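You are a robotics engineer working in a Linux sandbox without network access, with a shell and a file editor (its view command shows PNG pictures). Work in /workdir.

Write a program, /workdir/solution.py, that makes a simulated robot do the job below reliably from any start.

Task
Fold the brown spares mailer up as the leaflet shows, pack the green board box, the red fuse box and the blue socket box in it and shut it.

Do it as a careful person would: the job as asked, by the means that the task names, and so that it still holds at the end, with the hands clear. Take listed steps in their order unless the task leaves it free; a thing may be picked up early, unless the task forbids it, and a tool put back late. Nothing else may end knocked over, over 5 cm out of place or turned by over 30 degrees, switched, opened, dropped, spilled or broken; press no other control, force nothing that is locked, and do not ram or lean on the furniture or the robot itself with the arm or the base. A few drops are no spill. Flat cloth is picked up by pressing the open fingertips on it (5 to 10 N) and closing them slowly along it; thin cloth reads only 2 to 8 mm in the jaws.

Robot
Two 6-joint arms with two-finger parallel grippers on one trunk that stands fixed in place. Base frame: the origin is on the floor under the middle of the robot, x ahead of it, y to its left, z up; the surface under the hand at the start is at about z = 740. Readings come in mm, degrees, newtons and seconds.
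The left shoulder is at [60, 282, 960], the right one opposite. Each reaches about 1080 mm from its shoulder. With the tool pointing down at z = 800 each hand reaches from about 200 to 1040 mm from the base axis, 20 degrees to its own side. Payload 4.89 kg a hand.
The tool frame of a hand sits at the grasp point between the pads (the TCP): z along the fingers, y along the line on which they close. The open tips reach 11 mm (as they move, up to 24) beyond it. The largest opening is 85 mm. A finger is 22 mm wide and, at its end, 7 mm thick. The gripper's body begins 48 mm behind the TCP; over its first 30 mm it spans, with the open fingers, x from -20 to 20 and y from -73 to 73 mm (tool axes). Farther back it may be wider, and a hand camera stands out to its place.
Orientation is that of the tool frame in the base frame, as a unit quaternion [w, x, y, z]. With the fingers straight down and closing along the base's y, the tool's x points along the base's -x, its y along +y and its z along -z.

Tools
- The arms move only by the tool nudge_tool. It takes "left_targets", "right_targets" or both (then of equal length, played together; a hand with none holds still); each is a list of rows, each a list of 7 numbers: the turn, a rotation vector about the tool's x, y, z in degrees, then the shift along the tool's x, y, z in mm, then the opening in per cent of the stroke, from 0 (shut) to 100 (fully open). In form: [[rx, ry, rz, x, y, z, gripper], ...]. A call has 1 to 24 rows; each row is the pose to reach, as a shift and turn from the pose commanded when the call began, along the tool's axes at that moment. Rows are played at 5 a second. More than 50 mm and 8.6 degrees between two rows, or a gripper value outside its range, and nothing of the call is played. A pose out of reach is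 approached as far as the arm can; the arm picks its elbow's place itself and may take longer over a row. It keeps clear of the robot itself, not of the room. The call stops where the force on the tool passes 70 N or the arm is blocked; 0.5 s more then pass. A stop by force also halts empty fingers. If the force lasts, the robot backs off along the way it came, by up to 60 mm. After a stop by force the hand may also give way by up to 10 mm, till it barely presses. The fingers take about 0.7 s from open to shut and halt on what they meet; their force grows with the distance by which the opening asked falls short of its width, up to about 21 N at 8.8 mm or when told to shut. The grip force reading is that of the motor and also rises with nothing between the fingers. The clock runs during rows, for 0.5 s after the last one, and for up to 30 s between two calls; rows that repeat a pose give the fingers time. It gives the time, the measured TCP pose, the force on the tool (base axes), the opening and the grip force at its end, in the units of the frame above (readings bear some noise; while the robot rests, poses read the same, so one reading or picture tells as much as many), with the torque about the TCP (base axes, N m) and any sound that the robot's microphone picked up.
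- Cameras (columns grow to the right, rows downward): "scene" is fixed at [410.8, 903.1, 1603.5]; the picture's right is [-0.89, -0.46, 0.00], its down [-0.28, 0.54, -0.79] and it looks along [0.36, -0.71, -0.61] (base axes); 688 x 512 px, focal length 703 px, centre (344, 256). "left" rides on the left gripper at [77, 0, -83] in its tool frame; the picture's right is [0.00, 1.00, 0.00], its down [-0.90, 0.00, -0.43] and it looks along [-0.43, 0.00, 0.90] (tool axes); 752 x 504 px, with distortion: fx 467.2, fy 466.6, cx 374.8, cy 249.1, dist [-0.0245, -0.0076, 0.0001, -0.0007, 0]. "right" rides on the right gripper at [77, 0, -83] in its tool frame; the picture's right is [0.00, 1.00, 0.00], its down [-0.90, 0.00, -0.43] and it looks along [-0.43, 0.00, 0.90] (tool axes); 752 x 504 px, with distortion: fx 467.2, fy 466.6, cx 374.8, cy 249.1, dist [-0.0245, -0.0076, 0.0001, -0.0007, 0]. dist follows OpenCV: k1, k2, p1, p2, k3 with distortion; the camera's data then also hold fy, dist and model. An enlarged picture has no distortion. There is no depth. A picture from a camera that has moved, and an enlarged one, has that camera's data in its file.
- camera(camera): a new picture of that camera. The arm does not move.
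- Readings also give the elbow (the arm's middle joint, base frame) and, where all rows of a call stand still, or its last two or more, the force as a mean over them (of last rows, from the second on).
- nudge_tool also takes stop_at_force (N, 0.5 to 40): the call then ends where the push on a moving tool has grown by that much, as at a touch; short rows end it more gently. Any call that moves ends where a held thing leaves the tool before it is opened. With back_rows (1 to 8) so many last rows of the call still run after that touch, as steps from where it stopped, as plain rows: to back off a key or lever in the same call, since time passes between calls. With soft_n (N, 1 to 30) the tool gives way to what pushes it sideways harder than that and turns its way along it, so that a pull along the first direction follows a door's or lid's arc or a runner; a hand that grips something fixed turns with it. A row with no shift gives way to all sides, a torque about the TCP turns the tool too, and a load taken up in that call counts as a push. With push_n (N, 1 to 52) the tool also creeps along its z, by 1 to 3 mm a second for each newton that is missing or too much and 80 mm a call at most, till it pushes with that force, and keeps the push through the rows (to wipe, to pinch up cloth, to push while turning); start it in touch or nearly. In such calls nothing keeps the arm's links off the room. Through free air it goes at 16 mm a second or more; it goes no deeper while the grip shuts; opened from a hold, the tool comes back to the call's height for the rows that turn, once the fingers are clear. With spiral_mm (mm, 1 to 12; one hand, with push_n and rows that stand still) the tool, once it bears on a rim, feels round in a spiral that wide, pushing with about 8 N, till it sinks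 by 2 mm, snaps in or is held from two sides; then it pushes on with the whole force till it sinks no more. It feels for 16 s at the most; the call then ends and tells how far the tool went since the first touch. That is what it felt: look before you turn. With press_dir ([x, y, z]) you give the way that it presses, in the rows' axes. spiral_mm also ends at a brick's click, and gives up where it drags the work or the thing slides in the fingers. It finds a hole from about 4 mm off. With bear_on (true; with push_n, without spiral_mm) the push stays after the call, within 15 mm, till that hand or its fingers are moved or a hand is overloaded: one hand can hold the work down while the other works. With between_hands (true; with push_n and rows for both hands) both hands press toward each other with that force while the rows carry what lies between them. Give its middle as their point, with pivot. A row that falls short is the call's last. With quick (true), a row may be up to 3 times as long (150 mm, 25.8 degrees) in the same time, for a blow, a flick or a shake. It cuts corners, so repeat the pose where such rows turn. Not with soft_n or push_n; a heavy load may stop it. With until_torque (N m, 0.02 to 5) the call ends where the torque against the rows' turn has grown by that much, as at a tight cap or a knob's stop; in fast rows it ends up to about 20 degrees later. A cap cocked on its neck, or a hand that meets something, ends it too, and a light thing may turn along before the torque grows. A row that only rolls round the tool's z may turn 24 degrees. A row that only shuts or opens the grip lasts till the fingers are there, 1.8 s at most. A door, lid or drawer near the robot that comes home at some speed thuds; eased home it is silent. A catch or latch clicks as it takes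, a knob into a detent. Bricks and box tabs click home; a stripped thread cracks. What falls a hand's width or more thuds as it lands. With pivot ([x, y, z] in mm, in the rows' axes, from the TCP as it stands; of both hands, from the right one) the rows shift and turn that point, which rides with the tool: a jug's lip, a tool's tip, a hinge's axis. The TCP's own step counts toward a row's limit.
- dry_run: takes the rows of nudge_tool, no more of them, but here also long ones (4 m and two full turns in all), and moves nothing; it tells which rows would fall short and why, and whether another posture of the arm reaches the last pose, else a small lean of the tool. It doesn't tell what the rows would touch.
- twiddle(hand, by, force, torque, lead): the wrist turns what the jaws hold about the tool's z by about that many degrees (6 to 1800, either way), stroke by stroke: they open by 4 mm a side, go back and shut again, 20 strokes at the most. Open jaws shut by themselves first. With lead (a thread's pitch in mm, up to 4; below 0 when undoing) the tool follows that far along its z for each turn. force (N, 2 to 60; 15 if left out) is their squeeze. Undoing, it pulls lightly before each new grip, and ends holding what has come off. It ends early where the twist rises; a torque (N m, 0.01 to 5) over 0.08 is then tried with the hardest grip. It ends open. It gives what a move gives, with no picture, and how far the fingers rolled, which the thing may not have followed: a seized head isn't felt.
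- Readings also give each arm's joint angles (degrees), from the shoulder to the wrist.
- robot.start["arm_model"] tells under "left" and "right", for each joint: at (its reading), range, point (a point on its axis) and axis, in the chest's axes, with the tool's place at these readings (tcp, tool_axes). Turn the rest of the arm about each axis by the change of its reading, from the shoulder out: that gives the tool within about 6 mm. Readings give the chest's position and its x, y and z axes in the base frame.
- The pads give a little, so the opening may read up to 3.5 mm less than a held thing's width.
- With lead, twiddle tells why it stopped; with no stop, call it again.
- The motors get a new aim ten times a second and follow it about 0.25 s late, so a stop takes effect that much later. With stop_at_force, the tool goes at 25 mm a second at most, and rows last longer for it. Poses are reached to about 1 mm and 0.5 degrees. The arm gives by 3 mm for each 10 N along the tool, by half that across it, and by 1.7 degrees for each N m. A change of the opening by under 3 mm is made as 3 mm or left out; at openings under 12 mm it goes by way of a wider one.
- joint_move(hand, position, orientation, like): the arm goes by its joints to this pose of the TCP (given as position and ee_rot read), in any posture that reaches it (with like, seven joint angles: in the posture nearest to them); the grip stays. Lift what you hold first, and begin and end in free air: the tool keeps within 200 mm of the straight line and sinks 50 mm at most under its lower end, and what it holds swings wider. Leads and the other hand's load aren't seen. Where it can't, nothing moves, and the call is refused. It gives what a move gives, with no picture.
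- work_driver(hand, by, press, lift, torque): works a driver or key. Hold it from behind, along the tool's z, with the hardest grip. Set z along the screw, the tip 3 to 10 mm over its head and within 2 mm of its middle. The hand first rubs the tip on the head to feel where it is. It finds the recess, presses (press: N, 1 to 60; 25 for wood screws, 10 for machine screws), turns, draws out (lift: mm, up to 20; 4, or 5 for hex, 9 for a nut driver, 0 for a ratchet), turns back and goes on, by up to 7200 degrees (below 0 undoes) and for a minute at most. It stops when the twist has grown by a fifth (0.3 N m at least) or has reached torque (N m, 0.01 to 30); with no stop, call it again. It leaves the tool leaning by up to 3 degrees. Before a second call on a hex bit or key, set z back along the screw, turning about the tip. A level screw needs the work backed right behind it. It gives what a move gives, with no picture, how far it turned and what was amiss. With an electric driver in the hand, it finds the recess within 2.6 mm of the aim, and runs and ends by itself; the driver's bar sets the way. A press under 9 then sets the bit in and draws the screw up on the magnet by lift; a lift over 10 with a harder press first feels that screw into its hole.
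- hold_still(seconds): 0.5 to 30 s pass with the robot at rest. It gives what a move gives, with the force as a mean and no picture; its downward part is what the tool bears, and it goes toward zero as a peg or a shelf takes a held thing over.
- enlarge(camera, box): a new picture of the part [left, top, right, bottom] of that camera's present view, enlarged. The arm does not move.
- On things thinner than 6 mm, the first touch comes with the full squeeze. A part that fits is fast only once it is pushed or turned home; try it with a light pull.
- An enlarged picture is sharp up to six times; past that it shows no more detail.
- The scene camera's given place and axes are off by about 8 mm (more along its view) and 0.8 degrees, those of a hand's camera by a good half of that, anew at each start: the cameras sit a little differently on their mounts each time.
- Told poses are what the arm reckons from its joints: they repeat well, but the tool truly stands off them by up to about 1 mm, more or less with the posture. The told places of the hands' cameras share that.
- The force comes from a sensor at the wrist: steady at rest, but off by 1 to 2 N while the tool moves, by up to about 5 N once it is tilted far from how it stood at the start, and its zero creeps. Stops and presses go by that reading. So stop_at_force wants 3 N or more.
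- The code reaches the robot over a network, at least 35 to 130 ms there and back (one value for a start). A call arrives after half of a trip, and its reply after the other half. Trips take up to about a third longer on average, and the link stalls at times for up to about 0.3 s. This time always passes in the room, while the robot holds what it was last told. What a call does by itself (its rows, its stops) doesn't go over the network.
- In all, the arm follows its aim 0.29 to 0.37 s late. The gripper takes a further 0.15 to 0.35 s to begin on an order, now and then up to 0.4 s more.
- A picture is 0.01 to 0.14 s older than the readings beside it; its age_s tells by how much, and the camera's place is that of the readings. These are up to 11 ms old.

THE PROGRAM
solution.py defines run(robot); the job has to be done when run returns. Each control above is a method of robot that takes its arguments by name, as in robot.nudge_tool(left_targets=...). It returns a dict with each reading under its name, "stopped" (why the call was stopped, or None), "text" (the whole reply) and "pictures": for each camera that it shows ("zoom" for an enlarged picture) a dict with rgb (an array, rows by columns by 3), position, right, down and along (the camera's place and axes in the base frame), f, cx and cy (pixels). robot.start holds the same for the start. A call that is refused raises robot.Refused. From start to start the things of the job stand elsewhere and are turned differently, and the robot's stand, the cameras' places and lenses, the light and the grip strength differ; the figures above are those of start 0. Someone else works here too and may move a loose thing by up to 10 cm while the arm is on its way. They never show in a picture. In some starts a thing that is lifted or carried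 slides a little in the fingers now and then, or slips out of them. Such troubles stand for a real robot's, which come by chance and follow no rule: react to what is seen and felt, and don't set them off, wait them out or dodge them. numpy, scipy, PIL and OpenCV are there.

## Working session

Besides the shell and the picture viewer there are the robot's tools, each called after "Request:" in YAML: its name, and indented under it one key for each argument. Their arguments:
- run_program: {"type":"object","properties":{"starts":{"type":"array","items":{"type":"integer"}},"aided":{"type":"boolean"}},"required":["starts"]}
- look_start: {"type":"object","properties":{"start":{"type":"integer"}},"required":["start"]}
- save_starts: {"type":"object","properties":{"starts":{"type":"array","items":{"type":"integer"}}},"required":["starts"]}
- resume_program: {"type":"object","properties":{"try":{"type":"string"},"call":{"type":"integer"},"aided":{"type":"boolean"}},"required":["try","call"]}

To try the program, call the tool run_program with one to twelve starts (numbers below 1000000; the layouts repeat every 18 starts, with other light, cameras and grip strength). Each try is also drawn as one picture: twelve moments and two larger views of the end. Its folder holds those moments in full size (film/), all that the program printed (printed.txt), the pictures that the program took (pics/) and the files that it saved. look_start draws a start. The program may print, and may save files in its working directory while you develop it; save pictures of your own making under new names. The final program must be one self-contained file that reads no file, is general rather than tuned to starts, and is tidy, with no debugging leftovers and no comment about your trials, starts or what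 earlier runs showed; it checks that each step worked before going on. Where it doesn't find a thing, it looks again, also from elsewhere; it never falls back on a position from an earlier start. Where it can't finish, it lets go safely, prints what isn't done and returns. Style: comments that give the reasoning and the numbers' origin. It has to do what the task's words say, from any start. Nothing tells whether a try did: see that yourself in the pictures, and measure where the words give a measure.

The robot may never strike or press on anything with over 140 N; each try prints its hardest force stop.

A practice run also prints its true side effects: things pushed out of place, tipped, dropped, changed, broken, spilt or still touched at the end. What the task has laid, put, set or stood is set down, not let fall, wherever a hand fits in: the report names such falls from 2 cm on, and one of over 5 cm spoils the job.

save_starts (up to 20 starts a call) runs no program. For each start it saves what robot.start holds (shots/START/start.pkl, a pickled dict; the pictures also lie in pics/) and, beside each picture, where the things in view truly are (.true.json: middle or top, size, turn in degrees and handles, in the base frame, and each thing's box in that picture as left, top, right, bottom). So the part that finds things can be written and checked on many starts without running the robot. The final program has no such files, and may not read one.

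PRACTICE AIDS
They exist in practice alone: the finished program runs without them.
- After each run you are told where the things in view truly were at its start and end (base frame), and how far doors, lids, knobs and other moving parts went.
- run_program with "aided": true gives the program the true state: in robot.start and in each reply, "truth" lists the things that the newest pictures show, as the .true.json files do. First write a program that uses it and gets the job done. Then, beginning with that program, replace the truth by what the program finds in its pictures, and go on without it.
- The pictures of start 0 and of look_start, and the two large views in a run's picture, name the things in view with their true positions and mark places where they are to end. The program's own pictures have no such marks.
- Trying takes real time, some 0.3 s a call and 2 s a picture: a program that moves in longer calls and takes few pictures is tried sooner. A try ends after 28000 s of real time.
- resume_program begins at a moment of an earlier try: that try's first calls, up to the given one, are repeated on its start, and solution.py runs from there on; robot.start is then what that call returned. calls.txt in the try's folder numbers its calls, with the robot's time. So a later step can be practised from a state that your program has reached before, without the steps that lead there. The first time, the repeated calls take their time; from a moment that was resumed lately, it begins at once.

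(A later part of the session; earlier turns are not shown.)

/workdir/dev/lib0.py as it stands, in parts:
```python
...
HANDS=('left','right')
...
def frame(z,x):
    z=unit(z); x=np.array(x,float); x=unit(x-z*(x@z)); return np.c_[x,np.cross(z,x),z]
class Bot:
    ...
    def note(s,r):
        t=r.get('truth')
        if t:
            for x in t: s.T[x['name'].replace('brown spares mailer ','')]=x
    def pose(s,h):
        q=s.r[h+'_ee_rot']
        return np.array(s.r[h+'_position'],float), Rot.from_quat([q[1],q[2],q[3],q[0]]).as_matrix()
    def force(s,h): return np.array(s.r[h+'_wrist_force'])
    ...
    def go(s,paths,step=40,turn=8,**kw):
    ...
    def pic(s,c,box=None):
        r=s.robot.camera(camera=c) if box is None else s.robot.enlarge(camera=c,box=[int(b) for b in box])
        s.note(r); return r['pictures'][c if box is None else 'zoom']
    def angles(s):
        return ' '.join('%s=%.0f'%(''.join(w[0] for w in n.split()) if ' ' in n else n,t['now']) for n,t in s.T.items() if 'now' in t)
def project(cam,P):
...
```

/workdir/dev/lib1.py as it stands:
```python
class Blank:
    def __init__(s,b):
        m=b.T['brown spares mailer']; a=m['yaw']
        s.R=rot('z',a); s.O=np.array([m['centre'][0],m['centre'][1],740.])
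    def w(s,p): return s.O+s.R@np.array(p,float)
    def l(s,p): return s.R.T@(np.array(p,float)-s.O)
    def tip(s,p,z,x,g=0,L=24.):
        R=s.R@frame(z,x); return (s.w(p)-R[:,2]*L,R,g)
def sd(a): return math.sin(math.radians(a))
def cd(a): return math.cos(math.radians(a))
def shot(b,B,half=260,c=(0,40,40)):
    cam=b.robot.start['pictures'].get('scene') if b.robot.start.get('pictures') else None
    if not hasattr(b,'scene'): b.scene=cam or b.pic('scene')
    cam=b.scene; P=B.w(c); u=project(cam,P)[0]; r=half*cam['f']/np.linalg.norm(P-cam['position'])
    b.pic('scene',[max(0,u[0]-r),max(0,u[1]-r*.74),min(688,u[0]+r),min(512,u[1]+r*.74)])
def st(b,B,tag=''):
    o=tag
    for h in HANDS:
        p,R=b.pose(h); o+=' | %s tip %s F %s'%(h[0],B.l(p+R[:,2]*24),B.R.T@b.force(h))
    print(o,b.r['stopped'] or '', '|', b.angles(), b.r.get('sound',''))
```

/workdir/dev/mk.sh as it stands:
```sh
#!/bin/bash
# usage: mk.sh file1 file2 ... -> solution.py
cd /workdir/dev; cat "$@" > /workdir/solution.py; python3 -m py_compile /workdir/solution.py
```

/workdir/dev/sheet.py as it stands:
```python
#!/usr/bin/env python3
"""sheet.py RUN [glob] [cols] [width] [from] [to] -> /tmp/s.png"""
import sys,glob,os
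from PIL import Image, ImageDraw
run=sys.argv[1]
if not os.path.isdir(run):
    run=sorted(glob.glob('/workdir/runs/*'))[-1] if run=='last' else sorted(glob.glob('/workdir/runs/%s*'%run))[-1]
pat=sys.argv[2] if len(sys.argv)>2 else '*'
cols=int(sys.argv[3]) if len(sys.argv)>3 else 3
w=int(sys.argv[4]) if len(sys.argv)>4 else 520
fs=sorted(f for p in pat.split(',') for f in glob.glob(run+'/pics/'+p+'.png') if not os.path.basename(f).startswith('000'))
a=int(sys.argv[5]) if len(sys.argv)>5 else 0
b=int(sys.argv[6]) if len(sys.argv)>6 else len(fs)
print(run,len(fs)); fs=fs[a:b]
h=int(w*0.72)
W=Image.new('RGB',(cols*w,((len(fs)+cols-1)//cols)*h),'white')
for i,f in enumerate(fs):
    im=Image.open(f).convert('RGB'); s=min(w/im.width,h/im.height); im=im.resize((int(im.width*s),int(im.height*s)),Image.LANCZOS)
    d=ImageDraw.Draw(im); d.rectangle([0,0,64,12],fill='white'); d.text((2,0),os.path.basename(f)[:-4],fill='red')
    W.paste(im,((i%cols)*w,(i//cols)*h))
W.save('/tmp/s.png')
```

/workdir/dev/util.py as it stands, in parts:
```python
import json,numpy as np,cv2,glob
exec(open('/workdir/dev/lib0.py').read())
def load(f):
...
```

Request:
run_program:
  starts: [0]
  aided: true

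```text
start 0: the program ran to its end; ended at 27 s after 23 calls; force stops 0; side effects: wj mailer is still touched; picture: runs/005_start0/film.png
truly, at the start (base frame, mm): brown spares mailer middle [733.0, 28.0, 741.0], turned -97.0 degrees; green board box middle [936.0, 244.0, 748.0], turned 158.0 degrees; brown spares mailer inside top [737.0, 27.0, 743.0], turned -97.0 degrees; red fuse box middle [762.0, -258.0, 748.0], turned -60.0 degrees; blue socket box middle [898.0, -198.0, 748.0], turned -15.0 degrees; brown spares mailer right inner wall middle [709.0, -162.0, 741.0], turned to 0.0 degrees (shut 90.0, open 0.0); brown spares mailer left inner wall middle [758.0, 217.0, 741.0], turned to 0.0 degrees (shut 90.0, open 0.0); brown spares mailer left front ear middle [665.0, 151.0, 741.0], turned to -0.0 degrees (shut 90.0, open 0.0); brown spares mailer right wall top middle [713.0, -129.0, 741.0], turned to 0.0 degrees (shut 90.0, open 0.0); brown spares mailer right front ear middle [637.0, -75.0, 741.0], turned to -0.0 degrees (shut 90.0, open 0.0); brown spares mailer left wall top middle [753.0, 184.0, 741.0], turned to 0.0 degrees (shut 90.0, open 0.0); brown spares mailer right outer wall middle [718.0, -96.0, 741.0], turned to -0.0 degrees (shut 90.0, open 0.0); brown spares mailer left outer wall middle [749.0, 151.0, 741.0], turned to -0.0 degrees (shut 90.0, open 0.0); brown spares mailer right back ear middle [801.0, -96.0, 741.0], turned to 0.0 degrees (shut 90.0, open 0.0); brown spares mailer left back ear middle [830.0, 130.0, 741.0], turned to 0.0 degrees (shut 90.0, open 0.0); brown spares mailer front wall middle [650.0, 38.0, 741.0], turned to 0.0 degrees (shut 90.0, open 0.0)
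truly, at the end (base frame, mm): brown spares mailer middle [734.0, 27.0, 741.0], turned -98.0 degrees; green board box middle [936.0, 244.0, 748.0], turned 158.0 degrees; brown spares mailer inside top [738.0, 27.0, 743.0], turned -98.0 degrees; blue socket box middle [898.0, -198.0, 748.0], turned -15.0 degrees; brown spares mailer right outer wall middle [718.0, -96.0, 742.0], turned to 0.0 degrees (shut 90.0, open 0.0); brown spares mailer right wall top middle [713.0, -129.0, 742.0], turned to -0.0 degrees (shut 90.0, open 0.0); brown spares mailer left front ear middle [666.0, 151.0, 742.0], turned to 0.0 degrees (shut 90.0, open 0.0); brown spares mailer front wall middle [650.0, 38.0, 742.0], turned to 0.0 degrees (shut 90.0, open 0.0); brown spares mailer right front ear middle [637.0, -74.0, 742.0], turned to 0.0 degrees (shut 90.0, open 0.0); brown spares mailer right back ear middle [801.0, -96.0, 742.0], turned to 0.0 degrees (shut 90.0, open 0.0); brown spares mailer right inner wall middle [709.0, -162.0, 742.0], turned to -0.0 degrees (shut 90.0, open 0.0); brown spares mailer back wall middle [818.0, 16.0, 741.0], turned to -0.0 degrees (shut 90.0, open 0.0); brown spares mailer left outer wall middle [750.0, 150.0, 741.0], turned to -0.0 degrees (shut 90.0, open 0.0); brown spares mailer left wall top middle [755.0, 184.0, 741.0], turned to -0.0 degrees (shut 90.0, open 0.0); brown spares mailer right lid wing middle [887.0, -98.0, 742.0], turned to 0.0 degrees (shut 90.0, open 0.0); brown spares mailer left inner wall middle [759.0, 217.0, 741.0], turned to 0.0 degrees (shut 90.0, open 0.0)
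truly, parts that move: brown spares mailer right inner wall turns from 90 (shut) to 0 (open) degrees: 0 at the start, 0 to 0 on the way, -0 at the end; brown spares mailer left inner wall turns from 90 (shut) to 0 (open) degrees: 0 at the start, 0 to 0 on the way, 0 at the end; brown spares mailer left front ear turns from 90 (shut) to 0 (open) degrees: -0 at the start, -0 to -0 on the way, 0 at the end; brown spares mailer right wall top turns from 90 (shut) to 0 (open) degrees: 0 at the start, 0 to 0 on the way, -0 at the end; brown spares mailer right front ear turns from 90 (shut) to 0 (open) degrees: -0 at the start, -0 to -0 on the way, 0 at the end; brown spares mailer left wall top turns from 90 (shut) to 0 (open) degrees: 0 at the start, 0 to 0 on the way, -0 at the end; brown spares mailer right outer wall turns from 90 (shut) to 0 (open) degrees: -0 at the start, -0 to -0 on the way, 0 at the end; brown spares mailer left outer wall turns from 90 (shut) to 0 (open) degrees: -0 at the start, -0 to -0 on the way, -0 at the end
 F [-0.3  0.9 -0.2] | r tip [69.7  0.2  4.6] F [0.7 2.1 2. ]  | riw=0 liw=0 lfe=-0 rwt=-0 rfe=0 lwt=0 row=0 low=-0 rbe=0 lbe=0 fw=0 bw=-0 rlw=0 
z-0.5 | l tip [ -59.4 -134.9    0. ] F [-0.4  1.  -0.1] | r tip [69.7  0.2  4.6] F [0.6 2.1 1.9]  | riw=0 liw=0 lfe=-0 rwt=-0 rfe=0 lwt=0 row=0 low=-0 rbe=0 lbe=0 fw=0 bw=-0 rlw=0 
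y-128.0 | l tip [ -60.1 -128.     0.5] F [ 0.5  0.4 -0.6] | r tip [69.8  0.1  4.6] F [1.  2.4 1.9]  | riw=0 liw=0 lfe=0 rwt=-0 rfe=0 lwt=0 row=0 low=0 rbe=0 lbe=0 fw=0 bw=-0 rlw=0 
y-127.0 | l tip [ -59.8 -126.8    0.4] F [ 0.4  0.2 -0.4] | r tip [69.8  0.1  4.6] F [0.8 1.9 2.2]  | riw=-0 liw=0 lfe=0 rwt=-0 rfe=0 lwt=-0 row=0 low=-0 rbe=0 lbe=0 fw=0 bw=-0 rlw=0 
y-126.0 | l tip [ -59.9 -125.6    0.5] F [ 0.5  0.4 -0.7] | r tip [69.8  0.1  4.6] F [1.  1.9 1.7]  | riw=-0 liw=0 lfe=0 rwt=-0 rfe=0 lwt=-0 row=0 low=0 rbe=0 lbe=0 fw=0 bw=0 rlw=0 
y-125.5 | l tip [ -59.9 -125.7    0.6] F [ 0.3  0.4 -0.5] | r tip [69.8  0.1  4.6] F [1.2 2.1 2.2]  | riw=-0 liw=0 lfe=0 rwt=-0 rfe=0 lwt=-0 row=0 low=-0 rbe=0 lbe=0 fw=0 bw=-0 rlw=0 
y-125.0 | l tip [ -60.5 -124.9    0.5] F [ 0.2 -0.3 -0.4] | r tip [69.8  0.2  4.6] F [1.3 2.2 1.9]  | riw=-0 liw=0 lfe=0 rwt=-0 rfe=0 lwt=-0 row=0 low=0 rbe=0 lbe=0 fw=-0 bw=-0 rlw=0 
a3.0 | l tip [ -59.7 -124.9    4.1] F [0.4 0.5 0.2] | r tip [69.9  0.1  4.6] F [1.3 2.6 1.7]  | riw=-0 liw=0 lfe=0 rwt=-0 rfe=0 lwt=-0 row=0 low=0 rbe=0 lbe=0 fw=0 bw=-0 rlw=0 
a6.0 | l tip [ -59.8 -124.4    7.2] F [ 0.5  0.2 -0.7] | r tip [69.9  0.1  4.6] F [1.6 2.1 2.2]  | riw=-0 liw=0 lfe=0 rwt=-0 rfe=0 lwt=-0 row=0 low=0 rbe=0 lbe=0 fw=0 bw=-0 rlw=0 
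a10.0 | l tip [ -60.2 -124.7   10.9] F [ 0.7  0.6 -0.5] | r tip [69.9  0.1  4.6] F [1.4 2.  2.3]  | riw=-0 liw=0 lfe=0 rwt=-0 rfe=0 lwt=-0 row=0 low=0 rbe=0 lbe=0 fw=0 bw=-0 rlw=0 
a15.0 | l tip [ -59.8 -123.5   16. ] F [ 0.3  0.  -0.4] | r tip [69.9  0.1  4.6] F [1.6 2.4 2.1]  | riw=-0 liw=0 lfe=0 rwt=-0 rfe=0 lwt=-0 row=0 low=0 rbe=0 lbe=0 fw=0 bw=-0 rlw=0 
a20.0 | l tip [ -59.9 -121.4   21. ] F [ 0.6 -0.  -0.4] | r tip [69.9  0.1  4.6] F [1.1 2.4 1.9]  | riw=-0 liw=0 lfe=0 rwt=-0 rfe=0 lwt=-0 row=0 low=0 rbe=0 lbe=0 fw=0 bw=-0 rlw=0 
a30.0 | l tip [ -59.7 -117.2   30. ] F [ 0.3  0.2 -0.1] | r tip [69.9  0.1  4.6] F [1.4 1.9 2. ]  | riw=-0 liw=0 lfe=0 rwt=-0 rfe=0 lwt=-0 row=0 low=-0 rbe=0 lbe=0 fw=0 bw=-0 rlw=0 
 | l tip [ -59.7 -117.2   30. ] F [ 0.3  0.2 -0.1] | r tip [69.9  0.1  4.6] F [1.4 1.9 2. ]  | riw=-0 liw=0 lfe=0 rwt=-0 rfe=0 lwt=-0 row=0 low=-0 rbe=0 lbe=0 fw=0 bw=-0 rlw=0
```

```bash
cd /workdir; cut -c1-150 runs/005_start0/printed.txt | head -36 | grep -v "^chest\|elbow"; dev/sheet.py last '*' 2 700
```

```text
pre | l tip [ -60.2 -134.5   59.8] F [-0.3  0.4  0.2] | r tip [69.5 -0.2 14.7] F [1. 2. 0.]  | riw=0 liw=0 lfe=-0 rwt=0 rfe=-0 lwt=0 row=-0 low=-0 rbe
touch | l tip [ -60.3 -134.9   59.8] F [-0.1  0.2  0.6] | r tip [69.6  0.2  4.8] F [0.8 2.1 1.7] stopped in row 8 (right hand): the force on the tool 
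clock: 5.2
left_position: [607.0, 105.0, 823.8]
left_ee_rot: [-0.002, 0.065, 0.998, -0.001]
left_wrist_force: [0.2, 0.1, 0.6]
left_moment: [0.0, 0.01, 0.0]
left_grip_width: 0.0
left_finger_force: 17.0
left_joint angles: [17.6, 31.4, 0.0, 99.6, 130.8, 89.8, 10.2]
right_position: [722.8, -53.0, 765.5]
right_ee_rot: [0.017, 0.061, 0.963, 0.26]
right_wrist_force: [2.0, -1.1, 1.7]
right_moment: [0.18, 0.26, 0.14]
right_grip_width: 0.0
right_finger_force: 16.0
right_joint angles: [9.7, 47.8, 0.0, 89.5, 147.0, 61.2, 19.4]
right joints allow a turn about the tool's z of: [150.0, -190.0]
stopped in row 8 (right hand): the force on the tool changed by as much as was asked; the commanded pose now lies on the row's line, as far along as t
press | l tip [ -60.3 -135.    59.9] F [0.  0.  0.4] | r tip [69.6  0.2  4. ] F [1.6 1.1 6.4]  | riw=-0 liw=0 lfe=0 rwt=-0 rfe=0 lwt=-0 row=0 low=0 rb
l | l tip [ -60.2 -135.4    7.4] F [ 0.5 -0.1 -0.3] | r tip [69.6  0.2  4. ] F [1.4 1.  6.9]  | riw=-0 liw=0 lfe=0 rwt=-0 rfe=0 lwt=-0 row=0 low=-0 rb
ltouch | l tip [ -60.4 -135.2   -0.2] F [-0.1  0.1  0.4] | r tip [69.6  0.3  4.5] F [1.2 2.  2.2] stopped in row 11 (left hand): the force on the tool
z1.0 | l tip [ -59.4 -134.8    0.8] F [-0.5  0.4 -0.7] | r tip [69.7  0.2  4.6] F [0.5 2.2 1.8]  | riw=-0 liw=0 lfe=0 rwt=-0 rfe=0 lwt=0 row=0 low=-0 
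z0.5 | l tip [ -59.4 -134.7    0.9] F [-0.5  0.3 -0.8] | r tip [69.7  0.2  4.6] F [0.8 2.2 2.1]  | riw=-0 liw=0 lfe=0 rwt=-0 rfe=0 lwt=0 row=0 low=-0 
z0.0 | l tip [ -59.4 -134.9    0. ] F [-0.3  0.9 -0.2] | r tip [69.7  0.2  4.6] F [0.7 2.1 2. ]  | riw=0 liw=0 lfe=-0 rwt=-0 rfe=0 lwt=0 row=0 low=-0 
z-0.5 | l tip [ -59.4 -134.9    0. ] F [-0.4  1.  -0.1] | r tip [69.7  0.2  4.6] F [0.6 2.1 1.9]  | riw=0 liw=0 lfe=-0 rwt=-0 rfe=0 lwt=0 row=0 low=-0
y-128.0 | l tip [ -60.1 -128.     0.5] F [ 0.5  0.4 -0.6] | r tip [69.8  0.1  4.6] F [1.  2.4 1.9]  | riw=0 liw=0 lfe=0 rwt=-0 rfe=0 lwt=0 row=0 low=0
y-127.0 | l tip [ -59.8 -126.8    0.4] F [ 0.4  0.2 -0.4] | r tip [69.8  0.1  4.6] F [0.8 1.9 2.2]  | riw=-0 liw=0 lfe=0 rwt=-0 rfe=0 lwt=-0 row=0 low
y-126.0 | l tip [ -59.9 -125.6    0.5] F [ 0.5  0.4 -0.7] | r tip [69.8  0.1  4.6] F [1.  1.9 1.7]  | riw=-0 liw=0 lfe=0 rwt=-0 rfe=0 lwt=-0 row=0 low
y-125.5 | l tip [ -59.9 -125.7    0.6] F [ 0.3  0.4 -0.5] | r tip [69.8  0.1  4.6] F [1.2 2.1 2.2]  | riw=-0 liw=0 lfe=0 rwt=-0 rfe=0 lwt=-0 row=0 low
y-125.0 | l tip [ -60.5 -124.9    0.5] F [ 0.2 -0.3 -0.4] | r tip [69.8  0.2  4.6] F [1.3 2.2 1.9]  | riw=-0 liw=0 lfe=0 rwt=-0 rfe=0 lwt=-0 row=0 low
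a3.0 | l tip [ -59.7 -124.9    4.1] F [0.4 0.5 0.2] | r tip [69.9  0.1  4.6] F [1.3 2.6 1.7]  | riw=-0 liw=0 lfe=0 rwt=-0 rfe=0 lwt=-0 row=0 low=0 rbe
/workdir/runs/005_start0 2
```

View /tmp/s.png

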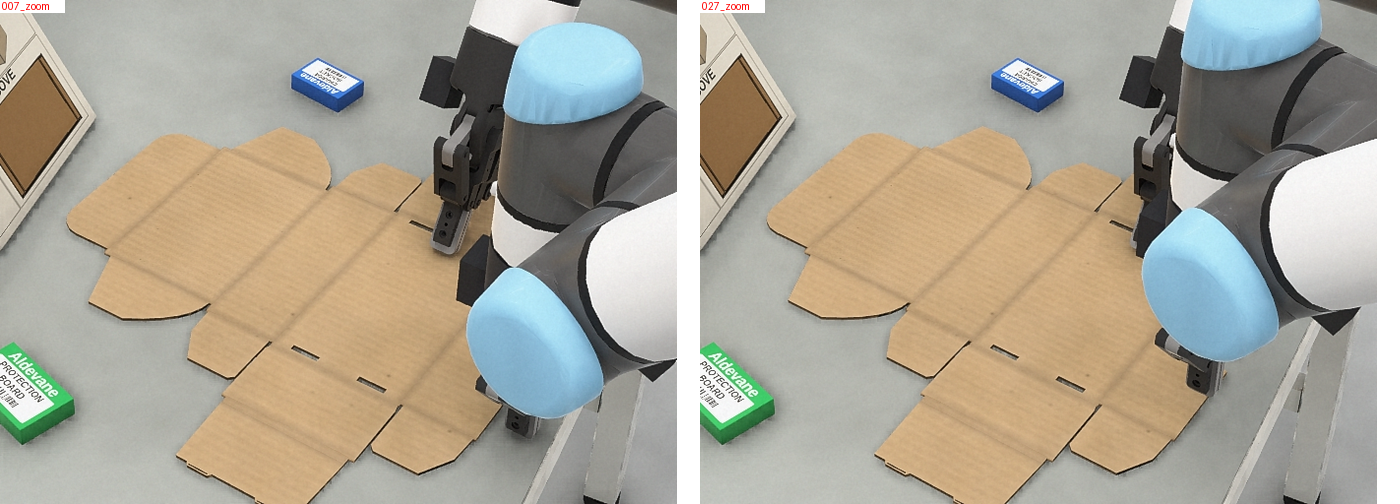

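```bash
cd /workdir; grep "^stopped" runs/005_start0/printed.txt; python3 - <<'EOF'
import re
s=open('/workdir/dev/lib0.py').read()
s=s.replace("""        if t:
""","""        if t:
            s.live=[x['name'].replace('brown spares mailer ','') for x in t]
""")
s=s.replace("""for n,t in s.T.items() if 'now' in t)""","""for n,t in sorted(s.T.items()) if 'now' in t and n in s.live and abs(t['now'])>.6)""")
open('/workdir/dev/lib0.py','w').write(s)
s=open('/workdir/dev/lib1.py').read()
s=s[:s.index('def st(')]+'''LOG=open('log.txt','w')
def log(*a): print(*a,file=LOG,flush=True)
def st(b,B,tag='',hs=HANDS):
    o='%-8s'%tag
    for h in hs:
        p,R=b.pose(h); o+='|%s %s F%s'%(h[0],B.l(p+R[:,2]*24),B.R.T@b.force(h))
    m=b.T['brown spares mailer']; c=B.l(m['centre'])
    extra=[l for l in b.r['text'].split('\\n') if 'sound' in l or 'heard' in l or 'short' in l]
    log(' '.join(o.split()),(b.r['stopped'] or '')[:60], '|M %.0f %.0f %.0f y%.0f t%.0f|'%(*c,m['yaw'],m['tilt']), b.angles(), *extra)
'''
open('/workdir/dev/lib1.py','w').write(s)
EOF
cat > dev/e2.py <<'EOF'
def run(robot):
    b=Bot(robot); b.T['brown spares mailer']['yaw']=-97.3; B=Blank(b)
    zr=[-sd(35),0,-cd(35)]; xr=[0,-1,0]; xl=[-1,0,0]; dn=[0,0,-1]
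    b.go({'right':[B.tip([0,20,120],zr,xr),B.tip([0,20,15],zr,xr)],'left':[B.tip([-100,-135,200],dn,xl),B.tip([-30,-130,8],dn,xl)]})
    b.go({'left':[B.tip([-30,-130,-5],dn,xl)]},step=1,stop_at_force=3); st(b,B,'ltouch')
    b.go({'right':[B.tip([0,20,-4],zr,xr)]},step=3); st(b,B,'press')
    b.pic('scene')
    b.go({'left':[B.tip([-30,-130,0.3],dn,xl)]});
    for y in (-124,-123,-122,-121,-120):
        b.go({'left':[B.tip([-30,y,0.3],dn,xl)]}); st(b,B,'y%.1f'%y)
    for a in (3,6,10,15,20,30):
        b.go({'left':[B.tip([-30,-54-6.5-59.5*cd(a),0.3+59.5*sd(a)],dn,xl)]},step=2); st(b,B,'a%.1f'%a)
    shot(b,B);st(b,B)
    b.go({'left':[B.tip([-30,-140,30],dn,xl)]}); st(b,B,'off')
    b.r=robot.hold_still(seconds=5); b.note(b.r); st(b,B,'wait')
EOF
dev/mk.sh lib0.py lib1.py e2.py
```

```text
stopped in row 8 (right hand): the force on the tool changed by as much as was asked; the commanded pose now lies on the row's line, as far along as the tool got ['stopped', 'text', 'clock', 'left_position', 'left_ee_rot', 'left_wrist_force', 'left_moment', 'left_grip_width', 'left_finger_force', 'left_joint angles', 'left_elbow', 'right_position', 'right_ee_rot', 'right_wrist_force', 'right_moment', 'right_grip_width', 'right_finger_force', 'right_joint angles', 'right_elbow', "right joints allow a turn about the tool's z of", 'chest position', 'chest axes', 'stopped in row 8 (right hand)', 'truth', 'pictures']
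```

Request:
run_program:
  starts: [0]
  aided: true

```text
start 0: the program ran to its end; ended at 31 s after 19 calls; force stops 0; side effects: wj mailer is still touched; picture: runs/006_start0/film.png
truly, at the start (base frame, mm): brown spares mailer middle [733.0, 28.0, 741.0], turned -97.0 degrees; green board box middle [936.0, 244.0, 748.0], turned 158.0 degrees; brown spares mailer inside top [737.0, 27.0, 743.0], turned -97.0 degrees; red fuse box middle [762.0, -258.0, 748.0], turned -60.0 degrees; blue socket box middle [898.0, -198.0, 748.0], turned -15.0 degrees; brown spares mailer right inner wall middle [709.0, -162.0, 741.0], turned to 0.0 degrees (shut 90.0, open 0.0); brown spares mailer left inner wall middle [758.0, 217.0, 741.0], turned to 0.0 degrees (shut 90.0, open 0.0); brown spares mailer left front ear middle [665.0, 151.0, 741.0], turned to -0.0 degrees (shut 90.0, open 0.0); brown spares mailer right wall top middle [713.0, -129.0, 741.0], turned to 0.0 degrees (shut 90.0, open 0.0); brown spares mailer right front ear middle [637.0, -75.0, 741.0], turned to -0.0 degrees (shut 90.0, open 0.0); brown spares mailer left wall top middle [753.0, 184.0, 741.0], turned to 0.0 degrees (shut 90.0, open 0.0); brown spares mailer right outer wall middle [718.0, -96.0, 741.0], turned to -0.0 degrees (shut 90.0, open 0.0); brown spares mailer left outer wall middle [749.0, 151.0, 741.0], turned to -0.0 degrees (shut 90.0, open 0.0); brown spares mailer right back ear middle [801.0, -96.0, 741.0], turned to 0.0 degrees (shut 90.0, open 0.0); brown spares mailer left back ear middle [830.0, 130.0, 741.0], turned to 0.0 degrees (shut 90.0, open 0.0); brown spares mailer front wall middle [650.0, 38.0, 741.0], turned to 0.0 degrees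 (shut 90.0, open 0.0)
truly, at the end (base frame, mm): brown spares mailer middle [734.0, 28.0, 741.0], turned -97.0 degrees; green board box middle [936.0, 244.0, 748.0], turned 158.0 degrees; brown spares mailer inside top [738.0, 27.0, 743.0], turned -97.0 degrees; red fuse box middle [762.0, -258.0, 748.0], turned -60.0 degrees; blue socket box middle [898.0, -198.0, 748.0], turned -15.0 degrees; brown spares mailer back wall middle [818.0, 17.0, 741.0], turned to 0.0 degrees (shut 90.0, open 0.0); brown spares mailer front wall middle [650.0, 38.0, 742.0], turned to 0.0 degrees (shut 90.0, open 0.0); brown spares mailer left front ear middle [666.0, 151.0, 742.0], turned to 0.0 degrees (shut 90.0, open 0.0); brown spares mailer right outer wall middle [718.0, -95.0, 741.0], turned to 0.0 degrees (shut 90.0, open 0.0); brown spares mailer right back ear middle [802.0, -96.0, 742.0], turned to 0.0 degrees (shut 90.0, open 0.0); brown spares mailer left outer wall middle [749.0, 151.0, 741.0], turned to 0.0 degrees (shut 90.0, open 0.0); brown spares mailer left back ear middle [830.0, 130.0, 742.0], turned to 0.0 degrees (shut 90.0, open 0.0); brown spares mailer right wall top middle [714.0, -129.0, 742.0], turned to -0.0 degrees (shut 90.0, open 0.0); brown spares mailer lid middle [900.0, 6.0, 741.0], turned to -0.0 degrees (shut 90.0, open 0.0); brown spares mailer left wall top middle [754.0, 184.0, 742.0], turned to -0.0 degrees (shut 90.0, open 0.0); brown spares mailer right lid wing middle [887.0, -97.0, 742.0], turned to 0.0 degrees (shut 90.0, open 0.0)
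truly, parts that move: brown spares mailer right inner wall turns from 90 (shut) to 0 (open) degrees: 0 at the start, 0 to 0 on the way, 0 at the end; brown spares mailer left inner wall turns from 90 (shut) to 0 (open) degrees: 0 at the start, 0 to 0 on the way, 0 at the end; brown spares mailer left front ear turns from 90 (shut) to 0 (open) degrees: -0 at the start, -0 to -0 on the way, 0 at the end; brown spares mailer right wall top turns from 90 (shut) to 0 (open) degrees: 0 at the start, 0 to 0 on the way, -0 at the end; brown spares mailer right front ear turns from 90 (shut) to 0 (open) degrees: -0 at the start, -0 to -0 on the way, 0 at the end; brown spares mailer left wall top turns from 90 (shut) to 0 (open) degrees: 0 at the start, 0 to 0 on the way, -0 at the end; brown spares mailer right outer wall turns from 90 (shut) to 0 (open) degrees: -0 at the start, -0 to -0 on the way, 0 at the end; brown spares mailer left outer wall turns from 90 (shut) to 0 (open) degrees: -0 at the start, -0 to -0 on the way, 0 at the end
```

```bash
cd /workdir; cat $(ls -d runs/* | tail -1)/log.txt
```

```text
ltouch |l [ -30.7 -129.7 0. ] F[-0.1 -0.2 -0.2]|r [-0.5 19.9 15.3] F[1.4 1.9 0. ] stopped in row 11 (left hand): the force on the tool changed |M 0 0 1 y-97 t0| 
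press |l [ -30.5 -130. 0.3] F[-0. -0.4 -0.6]|r [-0.4 20.1 3.8] F[ 2.8 -2.1 15. ]  |M -0 1 1 y-97 t0| 
y-124.0 |l [ -29.8 -124.4 0.2] F[ 0.3 0. -0.2]|r [-0.4 20.1 3.8] F[ 3. -2. 15.2]  |M -0 1 1 y-97 t0| 
y-123.0 |l [ -30.1 -124. 0.5] F[ 0.4 -0.2 -0.2]|r [-0.4 20.1 3.8] F[ 3.1 -2. 15.2]  |M -0 1 1 y-97 t0| 
y-122.0 |l [ -29.7 -123. 0.7] F[ 0.2 -0.2 -0.4]|r [-0.4 20.1 3.8] F[ 3.1 -2.1 15.3]  |M -0 1 1 y-97 t0| 
y-121.0 |l [ -29.7 -121.7 0.4] F[ 0.4 -0. 0.2]|r [-0.4 20.1 3.8] F[ 3.2 -1.8 15. ]  |M -0 1 1 y-97 t0| 
y-120.0 |l [ -29.8 -120.6 0.8] F[ 0.6 -0.3 -0.2]|r [-0.4 20.1 3.8] F[ 3.3 -1.6 15. ]  |M -0 1 1 y-97 t0| 
a3.0 |l [ -29.7 -120.7 3.3] F[-0.1 0.7 -0.4]|r [-0.5 20.2 3.8] F[ 3.6 -1.8 15.3]  |M -0 1 1 y-97 t0| 
a6.0 |l [ -30.1 -119.5 5.5] F[ 1. -0.2 -1. ]|r [-0.5 20.2 3.8] F[ 3.3 -1.9 15.2]  |M -0 1 1 y-97 t0| 
a10.0 |l [ -29.5 -119.5 10.3] F[ 0.4 0.5 -0.8]|r [-0.5 20.2 3.8] F[ 2.9 -1.7 15. ]  |M -0 1 1 y-97 t0| 
a15.0 |l [ -29.7 -117.9 15.7] F[ 0.5 -0.1 -0.8]|r [-0.5 20.2 3.8] F[ 3.3 -1.5 15.1]  |M -0 1 1 y-97 t0| 
a20.0 |l [ -29.5 -116.7 20. ] F[ 0.9 0.5 -0.8]|r [-0.5 20.2 3.8] F[ 3.2 -1.8 15.1]  |M -0 1 1 y-97 t0| 
a30.0 |l [ -30.1 -112.3 29.8] F[-0.3 0.1 -1. ]|r [-0.5 20.2 3.8] F[ 2.9 -1.3 15.2]  |M -0 1 1 y-97 t0| 
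|l [ -30.1 -112.3 29.8] F[-0.3 0.1 -1. ]|r [-0.5 20.2 3.8] F[ 2.9 -1.3 15.2]  |M -0 1 1 y-97 t0| 
off |l [ -29.7 -140. 29.9] F[-0.1 0.7 -0.1]|r [-0.5 20.2 3.8] F[ 2.6 -1.4 15. ]  |M -0 1 1 y-97 t0| 
wait |l [ -29.8 -140.1 29.9] F[-0. 0.9 -0.1]|r [-0.5 20.3 3.8] F[ 2.4 -1.7 15.1]  |M -0 1 1 y-97 t0| 
```

```bash
cd /workdir; cat > dev/e2.py <<'EOF'
def run(robot):
    b=Bot(robot); b.T['brown spares mailer']['yaw']=-97.3; B=Blank(b)
    zr=[-sd(40),0,-cd(40)]; xr=[0,-1,0]; xl=[-1,0,0]; dn=[0,0,-1]
    b.go({'right':[B.tip([20,20,120],zr,xr),B.tip([20,20,15],zr,xr)],'left':[B.tip([-100,-135,200],dn,xl),B.tip([-30,-130,8],dn,xl)]})
    b.go({'right':[B.tip([20,20,-4],zr,xr)]},step=3); st(b,B,'press')
    b.pic('scene')
    b.go({'left':[B.tip([-30,-124,0],dn,xl)]});
    y=-121
    while y<-110:
        b.go({'left':[B.tip([-30,y,0],dn,xl)]}); st(b,B,'y%.1f'%y,['left'])
        if (B.R.T@b.force('left'))[1]<-4: break
        y+=1
    r=-54-6.5-y
    for a in (3,6,10,15,20,30):
        b.go({'left':[B.tip([-30,-54-6.5-r*cd(a),r*sd(a)],dn,xl)]},step=2); st(b,B,'a%.1f'%a,['left'])
    shot(b,B);st(b,B)
    b.go({'left':[B.tip([-30,-140,30],dn,xl)]}); st(b,B,'off')
    b.r=robot.hold_still(seconds=5); b.note(b.r); st(b,B,'wait')
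EOF
dev/mk.sh lib0.py lib1.py e2.py
```

```text
(no output)
```

Request:
run_program:
  starts: [0]
  aided: true

```text
start 0: the program ran to its end; ended at 32 s after 24 calls; force stops 0; side effects: wj mailer is still touched; picture: runs/007_start0/film.png
truly, at the start (base frame, mm): brown spares mailer middle [733.0, 28.0, 741.0], turned -97.0 degrees; green board box middle [936.0, 244.0, 748.0], turned 158.0 degrees; brown spares mailer inside top [737.0, 27.0, 743.0], turned -97.0 degrees; red fuse box middle [762.0, -258.0, 748.0], turned -60.0 degrees; blue socket box middle [898.0, -198.0, 748.0], turned -15.0 degrees; brown spares mailer right inner wall middle [709.0, -162.0, 741.0], turned to 0.0 degrees (shut 90.0, open 0.0); brown spares mailer left inner wall middle [758.0, 217.0, 741.0], turned to 0.0 degrees (shut 90.0, open 0.0); brown spares mailer left front ear middle [665.0, 151.0, 741.0], turned to -0.0 degrees (shut 90.0, open 0.0); brown spares mailer right wall top middle [713.0, -129.0, 741.0], turned to 0.0 degrees (shut 90.0, open 0.0); brown spares mailer right front ear middle [637.0, -75.0, 741.0], turned to -0.0 degrees (shut 90.0, open 0.0); brown spares mailer left wall top middle [753.0, 184.0, 741.0], turned to 0.0 degrees (shut 90.0, open 0.0); brown spares mailer right outer wall middle [718.0, -96.0, 741.0], turned to -0.0 degrees (shut 90.0, open 0.0); brown spares mailer left outer wall middle [749.0, 151.0, 741.0], turned to -0.0 degrees (shut 90.0, open 0.0); brown spares mailer right back ear middle [801.0, -96.0, 741.0], turned to 0.0 degrees (shut 90.0, open 0.0); brown spares mailer left back ear middle [830.0, 130.0, 741.0], turned to 0.0 degrees (shut 90.0, open 0.0); brown spares mailer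 front wall middle [650.0, 38.0, 741.0], turned to 0.0 degrees (shut 90.0, open 0.0)
truly, at the end (base frame, mm): brown spares mailer middle [734.0, 28.0, 741.0], turned -97.0 degrees; green board box middle [936.0, 244.0, 748.0], turned 158.0 degrees; brown spares mailer inside top [738.0, 27.0, 743.0], turned -97.0 degrees; red fuse box middle [762.0, -258.0, 748.0], turned -60.0 degrees; blue socket box middle [898.0, -198.0, 748.0], turned -15.0 degrees; brown spares mailer back wall middle [818.0, 17.0, 741.0], turned to 0.0 degrees (shut 90.0, open 0.0); brown spares mailer front wall middle [650.0, 38.0, 741.0], turned to 0.0 degrees (shut 90.0, open 0.0); brown spares mailer right outer wall middle [718.0, -95.0, 741.0], turned to 0.0 degrees (shut 90.0, open 0.0); brown spares mailer right back ear middle [802.0, -96.0, 742.0], turned to 0.0 degrees (shut 90.0, open 0.0); brown spares mailer left front ear middle [666.0, 151.0, 742.0], turned to 0.0 degrees (shut 90.0, open 0.0); brown spares mailer right wall top middle [714.0, -129.0, 742.0], turned to -0.0 degrees (shut 90.0, open 0.0); brown spares mailer lid middle [900.0, 6.0, 741.0], turned to -0.0 degrees (shut 90.0, open 0.0); brown spares mailer right inner wall middle [710.0, -162.0, 742.0], turned to -0.0 degrees (shut 90.0, open 0.0); brown spares mailer left outer wall middle [749.0, 151.0, 741.0], turned to 0.0 degrees (shut 90.0, open 0.0); brown spares mailer left back ear middle [830.0, 130.0, 742.0], turned to 0.0 degrees (shut 90.0, open 0.0); brown spares mailer right lid wing middle [887.0, -97.0, 741.0], turned to 0.0 degrees (shut 90.0, open 0.0)
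truly, parts that move: brown spares mailer right inner wall turns from 90 (shut) to 0 (open) degrees: 0 at the start, 0 to 0 on the way, -0 at the end; brown spares mailer left inner wall turns from 90 (shut) to 0 (open) degrees: 0 at the start, 0 to 0 on the way, 0 at the end; brown spares mailer left front ear turns from 90 (shut) to 0 (open) degrees: -0 at the start, -0 to -0 on the way, 0 at the end; brown spares mailer right wall top turns from 90 (shut) to 0 (open) degrees: 0 at the start, 0 to 0 on the way, -0 at the end; brown spares mailer right front ear turns from 90 (shut) to 0 (open) degrees: -0 at the start, -0 to -0 on the way, 0 at the end; brown spares mailer left wall top turns from 90 (shut) to 0 (open) degrees: 0 at the start, 0 to 0 on the way, 0 at the end; brown spares mailer right outer wall turns from 90 (shut) to 0 (open) degrees: -0 at the start, -0 to -0 on the way, 0 at the end; brown spares mailer left outer wall turns from 90 (shut) to 0 (open) degrees: -0 at the start, -0 to -0 on the way, 0 at the end
```

```bash
cd /workdir; cat $(ls -d runs/* | tail -1)/log.txt
```

```text
press |l [ -30.2 -130.1 8.1] F[ 0.7 0.6 -0.1]|r [19.6 20. 5. ] F[ 3.6 -2.7 18.3]  |M -0 1 1 y-97 t0| 
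y-121.0 |l [ -30.4 -121.7 -0.3] F[ 0.6 -0.6 0.8]  |M -0 1 1 y-97 t0| 
y-120.0 |l [ -30. -120.6 0.2] F[ 0.3 -0.4 -0.3]  |M -0 1 1 y-97 t0| 
y-119.0 |l [ -30.2 -120.3 0.4] F[-0.5 -2.7 -0.4]  |M -0 1 1 y-97 t0| 
y-118.0 |l [ -30.1 -118.9 2.1] F[-0.6 -2.2 3.3]  |M -0 1 1 y-97 t0| 
y-117.0 |l [ -30.1 -117.4 2.4] F[ 0.6 -2.5 3.7]  |M -0 1 1 y-97 t0| 
y-116.0 |l [ -30.1 -117.4 2.4] F[ 0.6 -2.1 3.7]  |M -0 1 1 y-97 t0| 
y-115.0 |l [ -30.2 -115.8 2.6] F[ 0.5 -2.8 5.8]  |M -0 1 1 y-97 t0| 
y-114.0 |l [ -29.9 -114.5 2.5] F[ 1.4 -1.6 4.8]  |M -0 1 1 y-97 t0| 
y-113.0 |l [ -30. -114.4 2.5] F[ 1.3 -2.6 5.5]  |M -0 1 1 y-97 t0| 
y-112.0 |l [ -30.2 -113.1 2.6] F[ 0.5 -3.6 5.3]  |M -0 1 1 y-97 t0| 
y-111.0 |l [ -30.2 -111.3 2.7] F[ 0.9 -3. 5.2]  |M -0 1 1 y-97 t0| 
a3.0 |l [ -31. -110.6 2.8] F[ 0.4 -0. -0.7]  |M -0 1 1 y-97 t0| 
a6.0 |l [ -30.4 -110.3 5.2] F[ 0.3 0.7 -0.3]  |M -0 1 1 y-97 t0| 
a10.0 |l [ -30.1 -109.4 8.5] F[ 0.4 0.1 -0.4]  |M -0 1 1 y-97 t0| 
a15.0 |l [ -30.3 -108.4 12.8] F[ 0.4 0.1 -0.5]  |M -0 1 1 y-97 t0| 
a20.0 |l [ -30.2 -107.3 16.8] F[ 0.4 -0. -1. ]  |M -0 1 1 y-97 t0| 
a30.0 |l [ -30.4 -103.5 24.7] F[ 0.5 -0. -0.4]  |M -0 1 1 y-97 t0| 
|l [ -30.4 -103.5 24.7] F[ 0.5 -0. -0.4]|r [19.6 20.2 5. ] F[ 2.7 -1.4 18.6]  |M -0 1 1 y-97 t0| 
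off |l [ -30.5 -140.3 29.7] F[ 0.1 0.4 -0.7]|r [19.6 20.2 5. ] F[ 3.3 -1.2 18.3]  |M -0 1 1 y-97 t0| 
wait |l [ -30.4 -140.7 29.5] F[-0.3 0.8 -0.7]|r [19.6 20.2 5. ] F[ 3.2 -1.3 18.3]  |M -0 1 1 y-97 t0| 
```

```bash
cd /workdir; cat > dev/e2.py <<'EOF'
def run(robot):
    b=Bot(robot); b.T['brown spares mailer']['yaw']=-97.3; B=Blank(b)
    zr=[-sd(45),0,-cd(45)]; xr=[0,-1,0]; xl=[-1,0,0]; dn=[0,0,-1]
    b.go({'right':[B.tip([50,20,120],zr,xr),B.tip([50,20,15],zr,xr)],'left':[B.tip([-100,-135,200],dn,xl),B.tip([-50,-130,40],dn,xl)]})
    b.go({'right':[B.tip([50,20,-3],zr,xr)]},step=3); st(b,B,'press')
    b.pic('scene')
    # name, z, x, grip, contact point in tool frame
    def tl(a): return [0,sd(a),-cd(a)]
    V=[('side',dn,xr,0,(-11,0,24)),('inner5',tl(5),xl,100,(0,-42.5,11)),('inner20',tl(20),xl,100,(0,-42.5,11)),('back-20',tl(-20),xl,0,(0,6.5,24)),('back20',tl(20),xl,0,(0,6.5,24))]
    for name,z,x,g,c in V:
        R=B.R@frame(z,x); c=np.array(c,float)
        if name.startswith('inner'):
            if (B.R.T@R@c)[1]>0: c[1]*=-1
            if (B.R.T@R@c)[2]>(B.R.T@R@(c*[1,-1,1]))[2]: R=B.R@frame([0,-z[1],z[2]],x)
        elif name=='side':
            if (B.R.T@R@c)[1]<0: c[0]*=-1
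        elif (B.R.T@R@(c*[0,1,0]))[1]<0: c[1]*=-1
        def P(y,zz): return {'left':[(B.w([-50,y,zz])-R@c,R,g)]}
        def s(tag):
            p,Rm=b.pose('left'); log(name,tag,B.l(p+Rm@c),B.R.T@b.force('left'),b.angles())
        b.go(P(-130,40)); b.go(P(-130,12)); f0=b.force('left'); s('air'); zz=8 if name.startswith('back') else 3
        while zz>-8:
            b.go(P(-122,zz))
            if (b.force('left')-f0)[2]>1.5: break
            zz-=1
        s('table %.1f'%zz)
        y=-116.
        while y<-108:
            b.go(P(y,zz)); s('y%.1f'%y)
            if (B.R.T@(b.force('left')-f0))[1]<-5: break
            y+=1
        r=-54-y
        for a in (2,5,10,15):
            b.go(P(-54-r*cd(a),zz+r*sd(a)),step=2); s('a%d'%a)
        b.go(P(-130,20)); s('off')
        if b.T['front wall']['now']>2: break
EOF
dev/mk.sh lib0.py lib1.py e2.py
```

```text
(no output)
```

Request:
run_program:
  starts: [0]
  aided: true

```text
start 0: the program ran to its end; ended at 118 s after 111 calls; force stops 0; side effects: wj mailer is still touched; picture: runs/008_start0/film.png
truly, at the start (base frame, mm): brown spares mailer middle [733.0, 28.0, 741.0], turned -97.0 degrees; green board box middle [936.0, 244.0, 748.0], turned 158.0 degrees; brown spares mailer inside top [737.0, 27.0, 743.0], turned -97.0 degrees; red fuse box middle [762.0, -258.0, 748.0], turned -60.0 degrees; blue socket box middle [898.0, -198.0, 748.0], turned -15.0 degrees; brown spares mailer right inner wall middle [709.0, -162.0, 741.0], turned to 0.0 degrees (shut 90.0, open 0.0); brown spares mailer left inner wall middle [758.0, 217.0, 741.0], turned to 0.0 degrees (shut 90.0, open 0.0); brown spares mailer left front ear middle [665.0, 151.0, 741.0], turned to -0.0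 degrees (shut 90.0, open 0.0); brown spares mailer right wall top middle [713.0, -129.0, 741.0], turned to 0.0 degrees (shut 90.0, open 0.0); brown spares mailer right front ear middle [637.0, -75.0, 741.0], turned to -0.0 degrees (shut 90.0, open 0.0); brown spares mailer left wall top middle [753.0, 184.0, 741.0], turned to 0.0 degrees (shut 90.0, open 0.0); brown spares mailer right outer wall middle [718.0, -96.0, 741.0], turned to -0.0 degrees (shut 90.0, open 0.0); brown spares mailer left outer wall middle [749.0, 151.0, 741.0], turned to -0.0 degrees (shut 90.0, open 0.0); brown spares mailer right back ear middle [801.0, -96.0, 741.0], turned to 0.0 degrees (shut 90.0, open 0.0); brown spares mailer left back ear middle [830.0, 130.0, 741.0], turned to 0.0 degrees (shut 90.0, open 0.0); brown spares mailer front wall middle [650.0, 38.0, 741.0], turned to 0.0 degrees (shut 90.0, open 0.0)
truly, at the end (base frame, mm): brown spares mailer middle [737.0, 27.0, 741.0], turned -99.0 degrees; green board box middle [936.0, 244.0, 748.0], turned 158.0 degrees; brown spares mailer inside top [741.0, 27.0, 743.0], turned -99.0 degrees; blue socket box middle [898.0, -198.0, 748.0], turned -15.0 degrees; brown spares mailer right outer wall middle [718.0, -95.0, 742.0], turned to 0.0 degrees (shut 90.0, open 0.0); brown spares mailer right back ear middle [801.0, -98.0, 742.0], turned to 0.0 degrees (shut 90.0, open 0.0); brown spares mailer front wall middle [654.0, 40.0, 742.0], turned to 0.6 degrees (shut 90.0, open 0.0); brown spares mailer back wall middle [821.0, 14.0, 741.0], turned to 0.0 degrees (shut 90.0, open 0.0); brown spares mailer right wall top middle [712.0, -129.0, 742.0], turned to -0.0 degrees (shut 90.0, open 0.0); brown spares mailer left front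 ear middle [673.0, 153.0, 742.0], turned to 0.0 degrees (shut 90.0, open 0.0); brown spares mailer right front ear middle [637.0, -72.0, 742.0], turned to 0.0 degrees (shut 90.0, open 0.0); brown spares mailer right inner wall middle [707.0, -161.0, 742.0], turned to -0.0 degrees (shut 90.0, open 0.0); brown spares mailer right lid wing middle [886.0, -102.0, 742.0], turned to 0.0 degrees (shut 90.0, open 0.0); brown spares mailer lid middle [902.0, 1.0, 741.0], turned to -0.0 degrees (shut 90.0, open 0.0); brown spares mailer left outer wall middle [756.0, 150.0, 741.0], turned to -0.0 degrees (shut 90.0, open 0.0); brown spares mailer left back ear middle [837.0, 127.0, 742.0], turned to 0.0 degrees (shut 90.0, open 0.0)
truly, parts that move: brown spares mailer right inner wall turns from 90 (shut) to 0 (open) degrees: 0 at the start, 0 to 0 on the way, -0 at the end; brown spares mailer left inner wall turns from 90 (shut) to 0 (open) degrees: 0 at the start, 0 to 0 on the way, 0 at the end; brown spares mailer left front ear turns from 90 (shut) to 0 (open) degrees: -0 at the start, -0 to -0 on the way, 0 at the end; brown spares mailer right wall top turns from 90 (shut) to 0 (open) degrees: 0 at the start, 0 to 0 on the way, -0 at the end; brown spares mailer right front ear turns from 90 (shut) to 0 (open) degrees: -0 at the start, -0 to -0 on the way, 0 at the end; brown spares mailer left wall top turns from 90 (shut) to 0 (open) degrees: 0 at the start, 0 to 0 on the way, 0 at the end; brown spares mailer right outer wall turns from 90 (shut) to 0 (open) degrees: -0 at the start, -0 to -0 on the way, 0 at the end; brown spares mailer left outer wall turns from 90 (shut) to 0 (open) degrees: -0 at the start, -0 to -0 on the way, -0 at the end
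```

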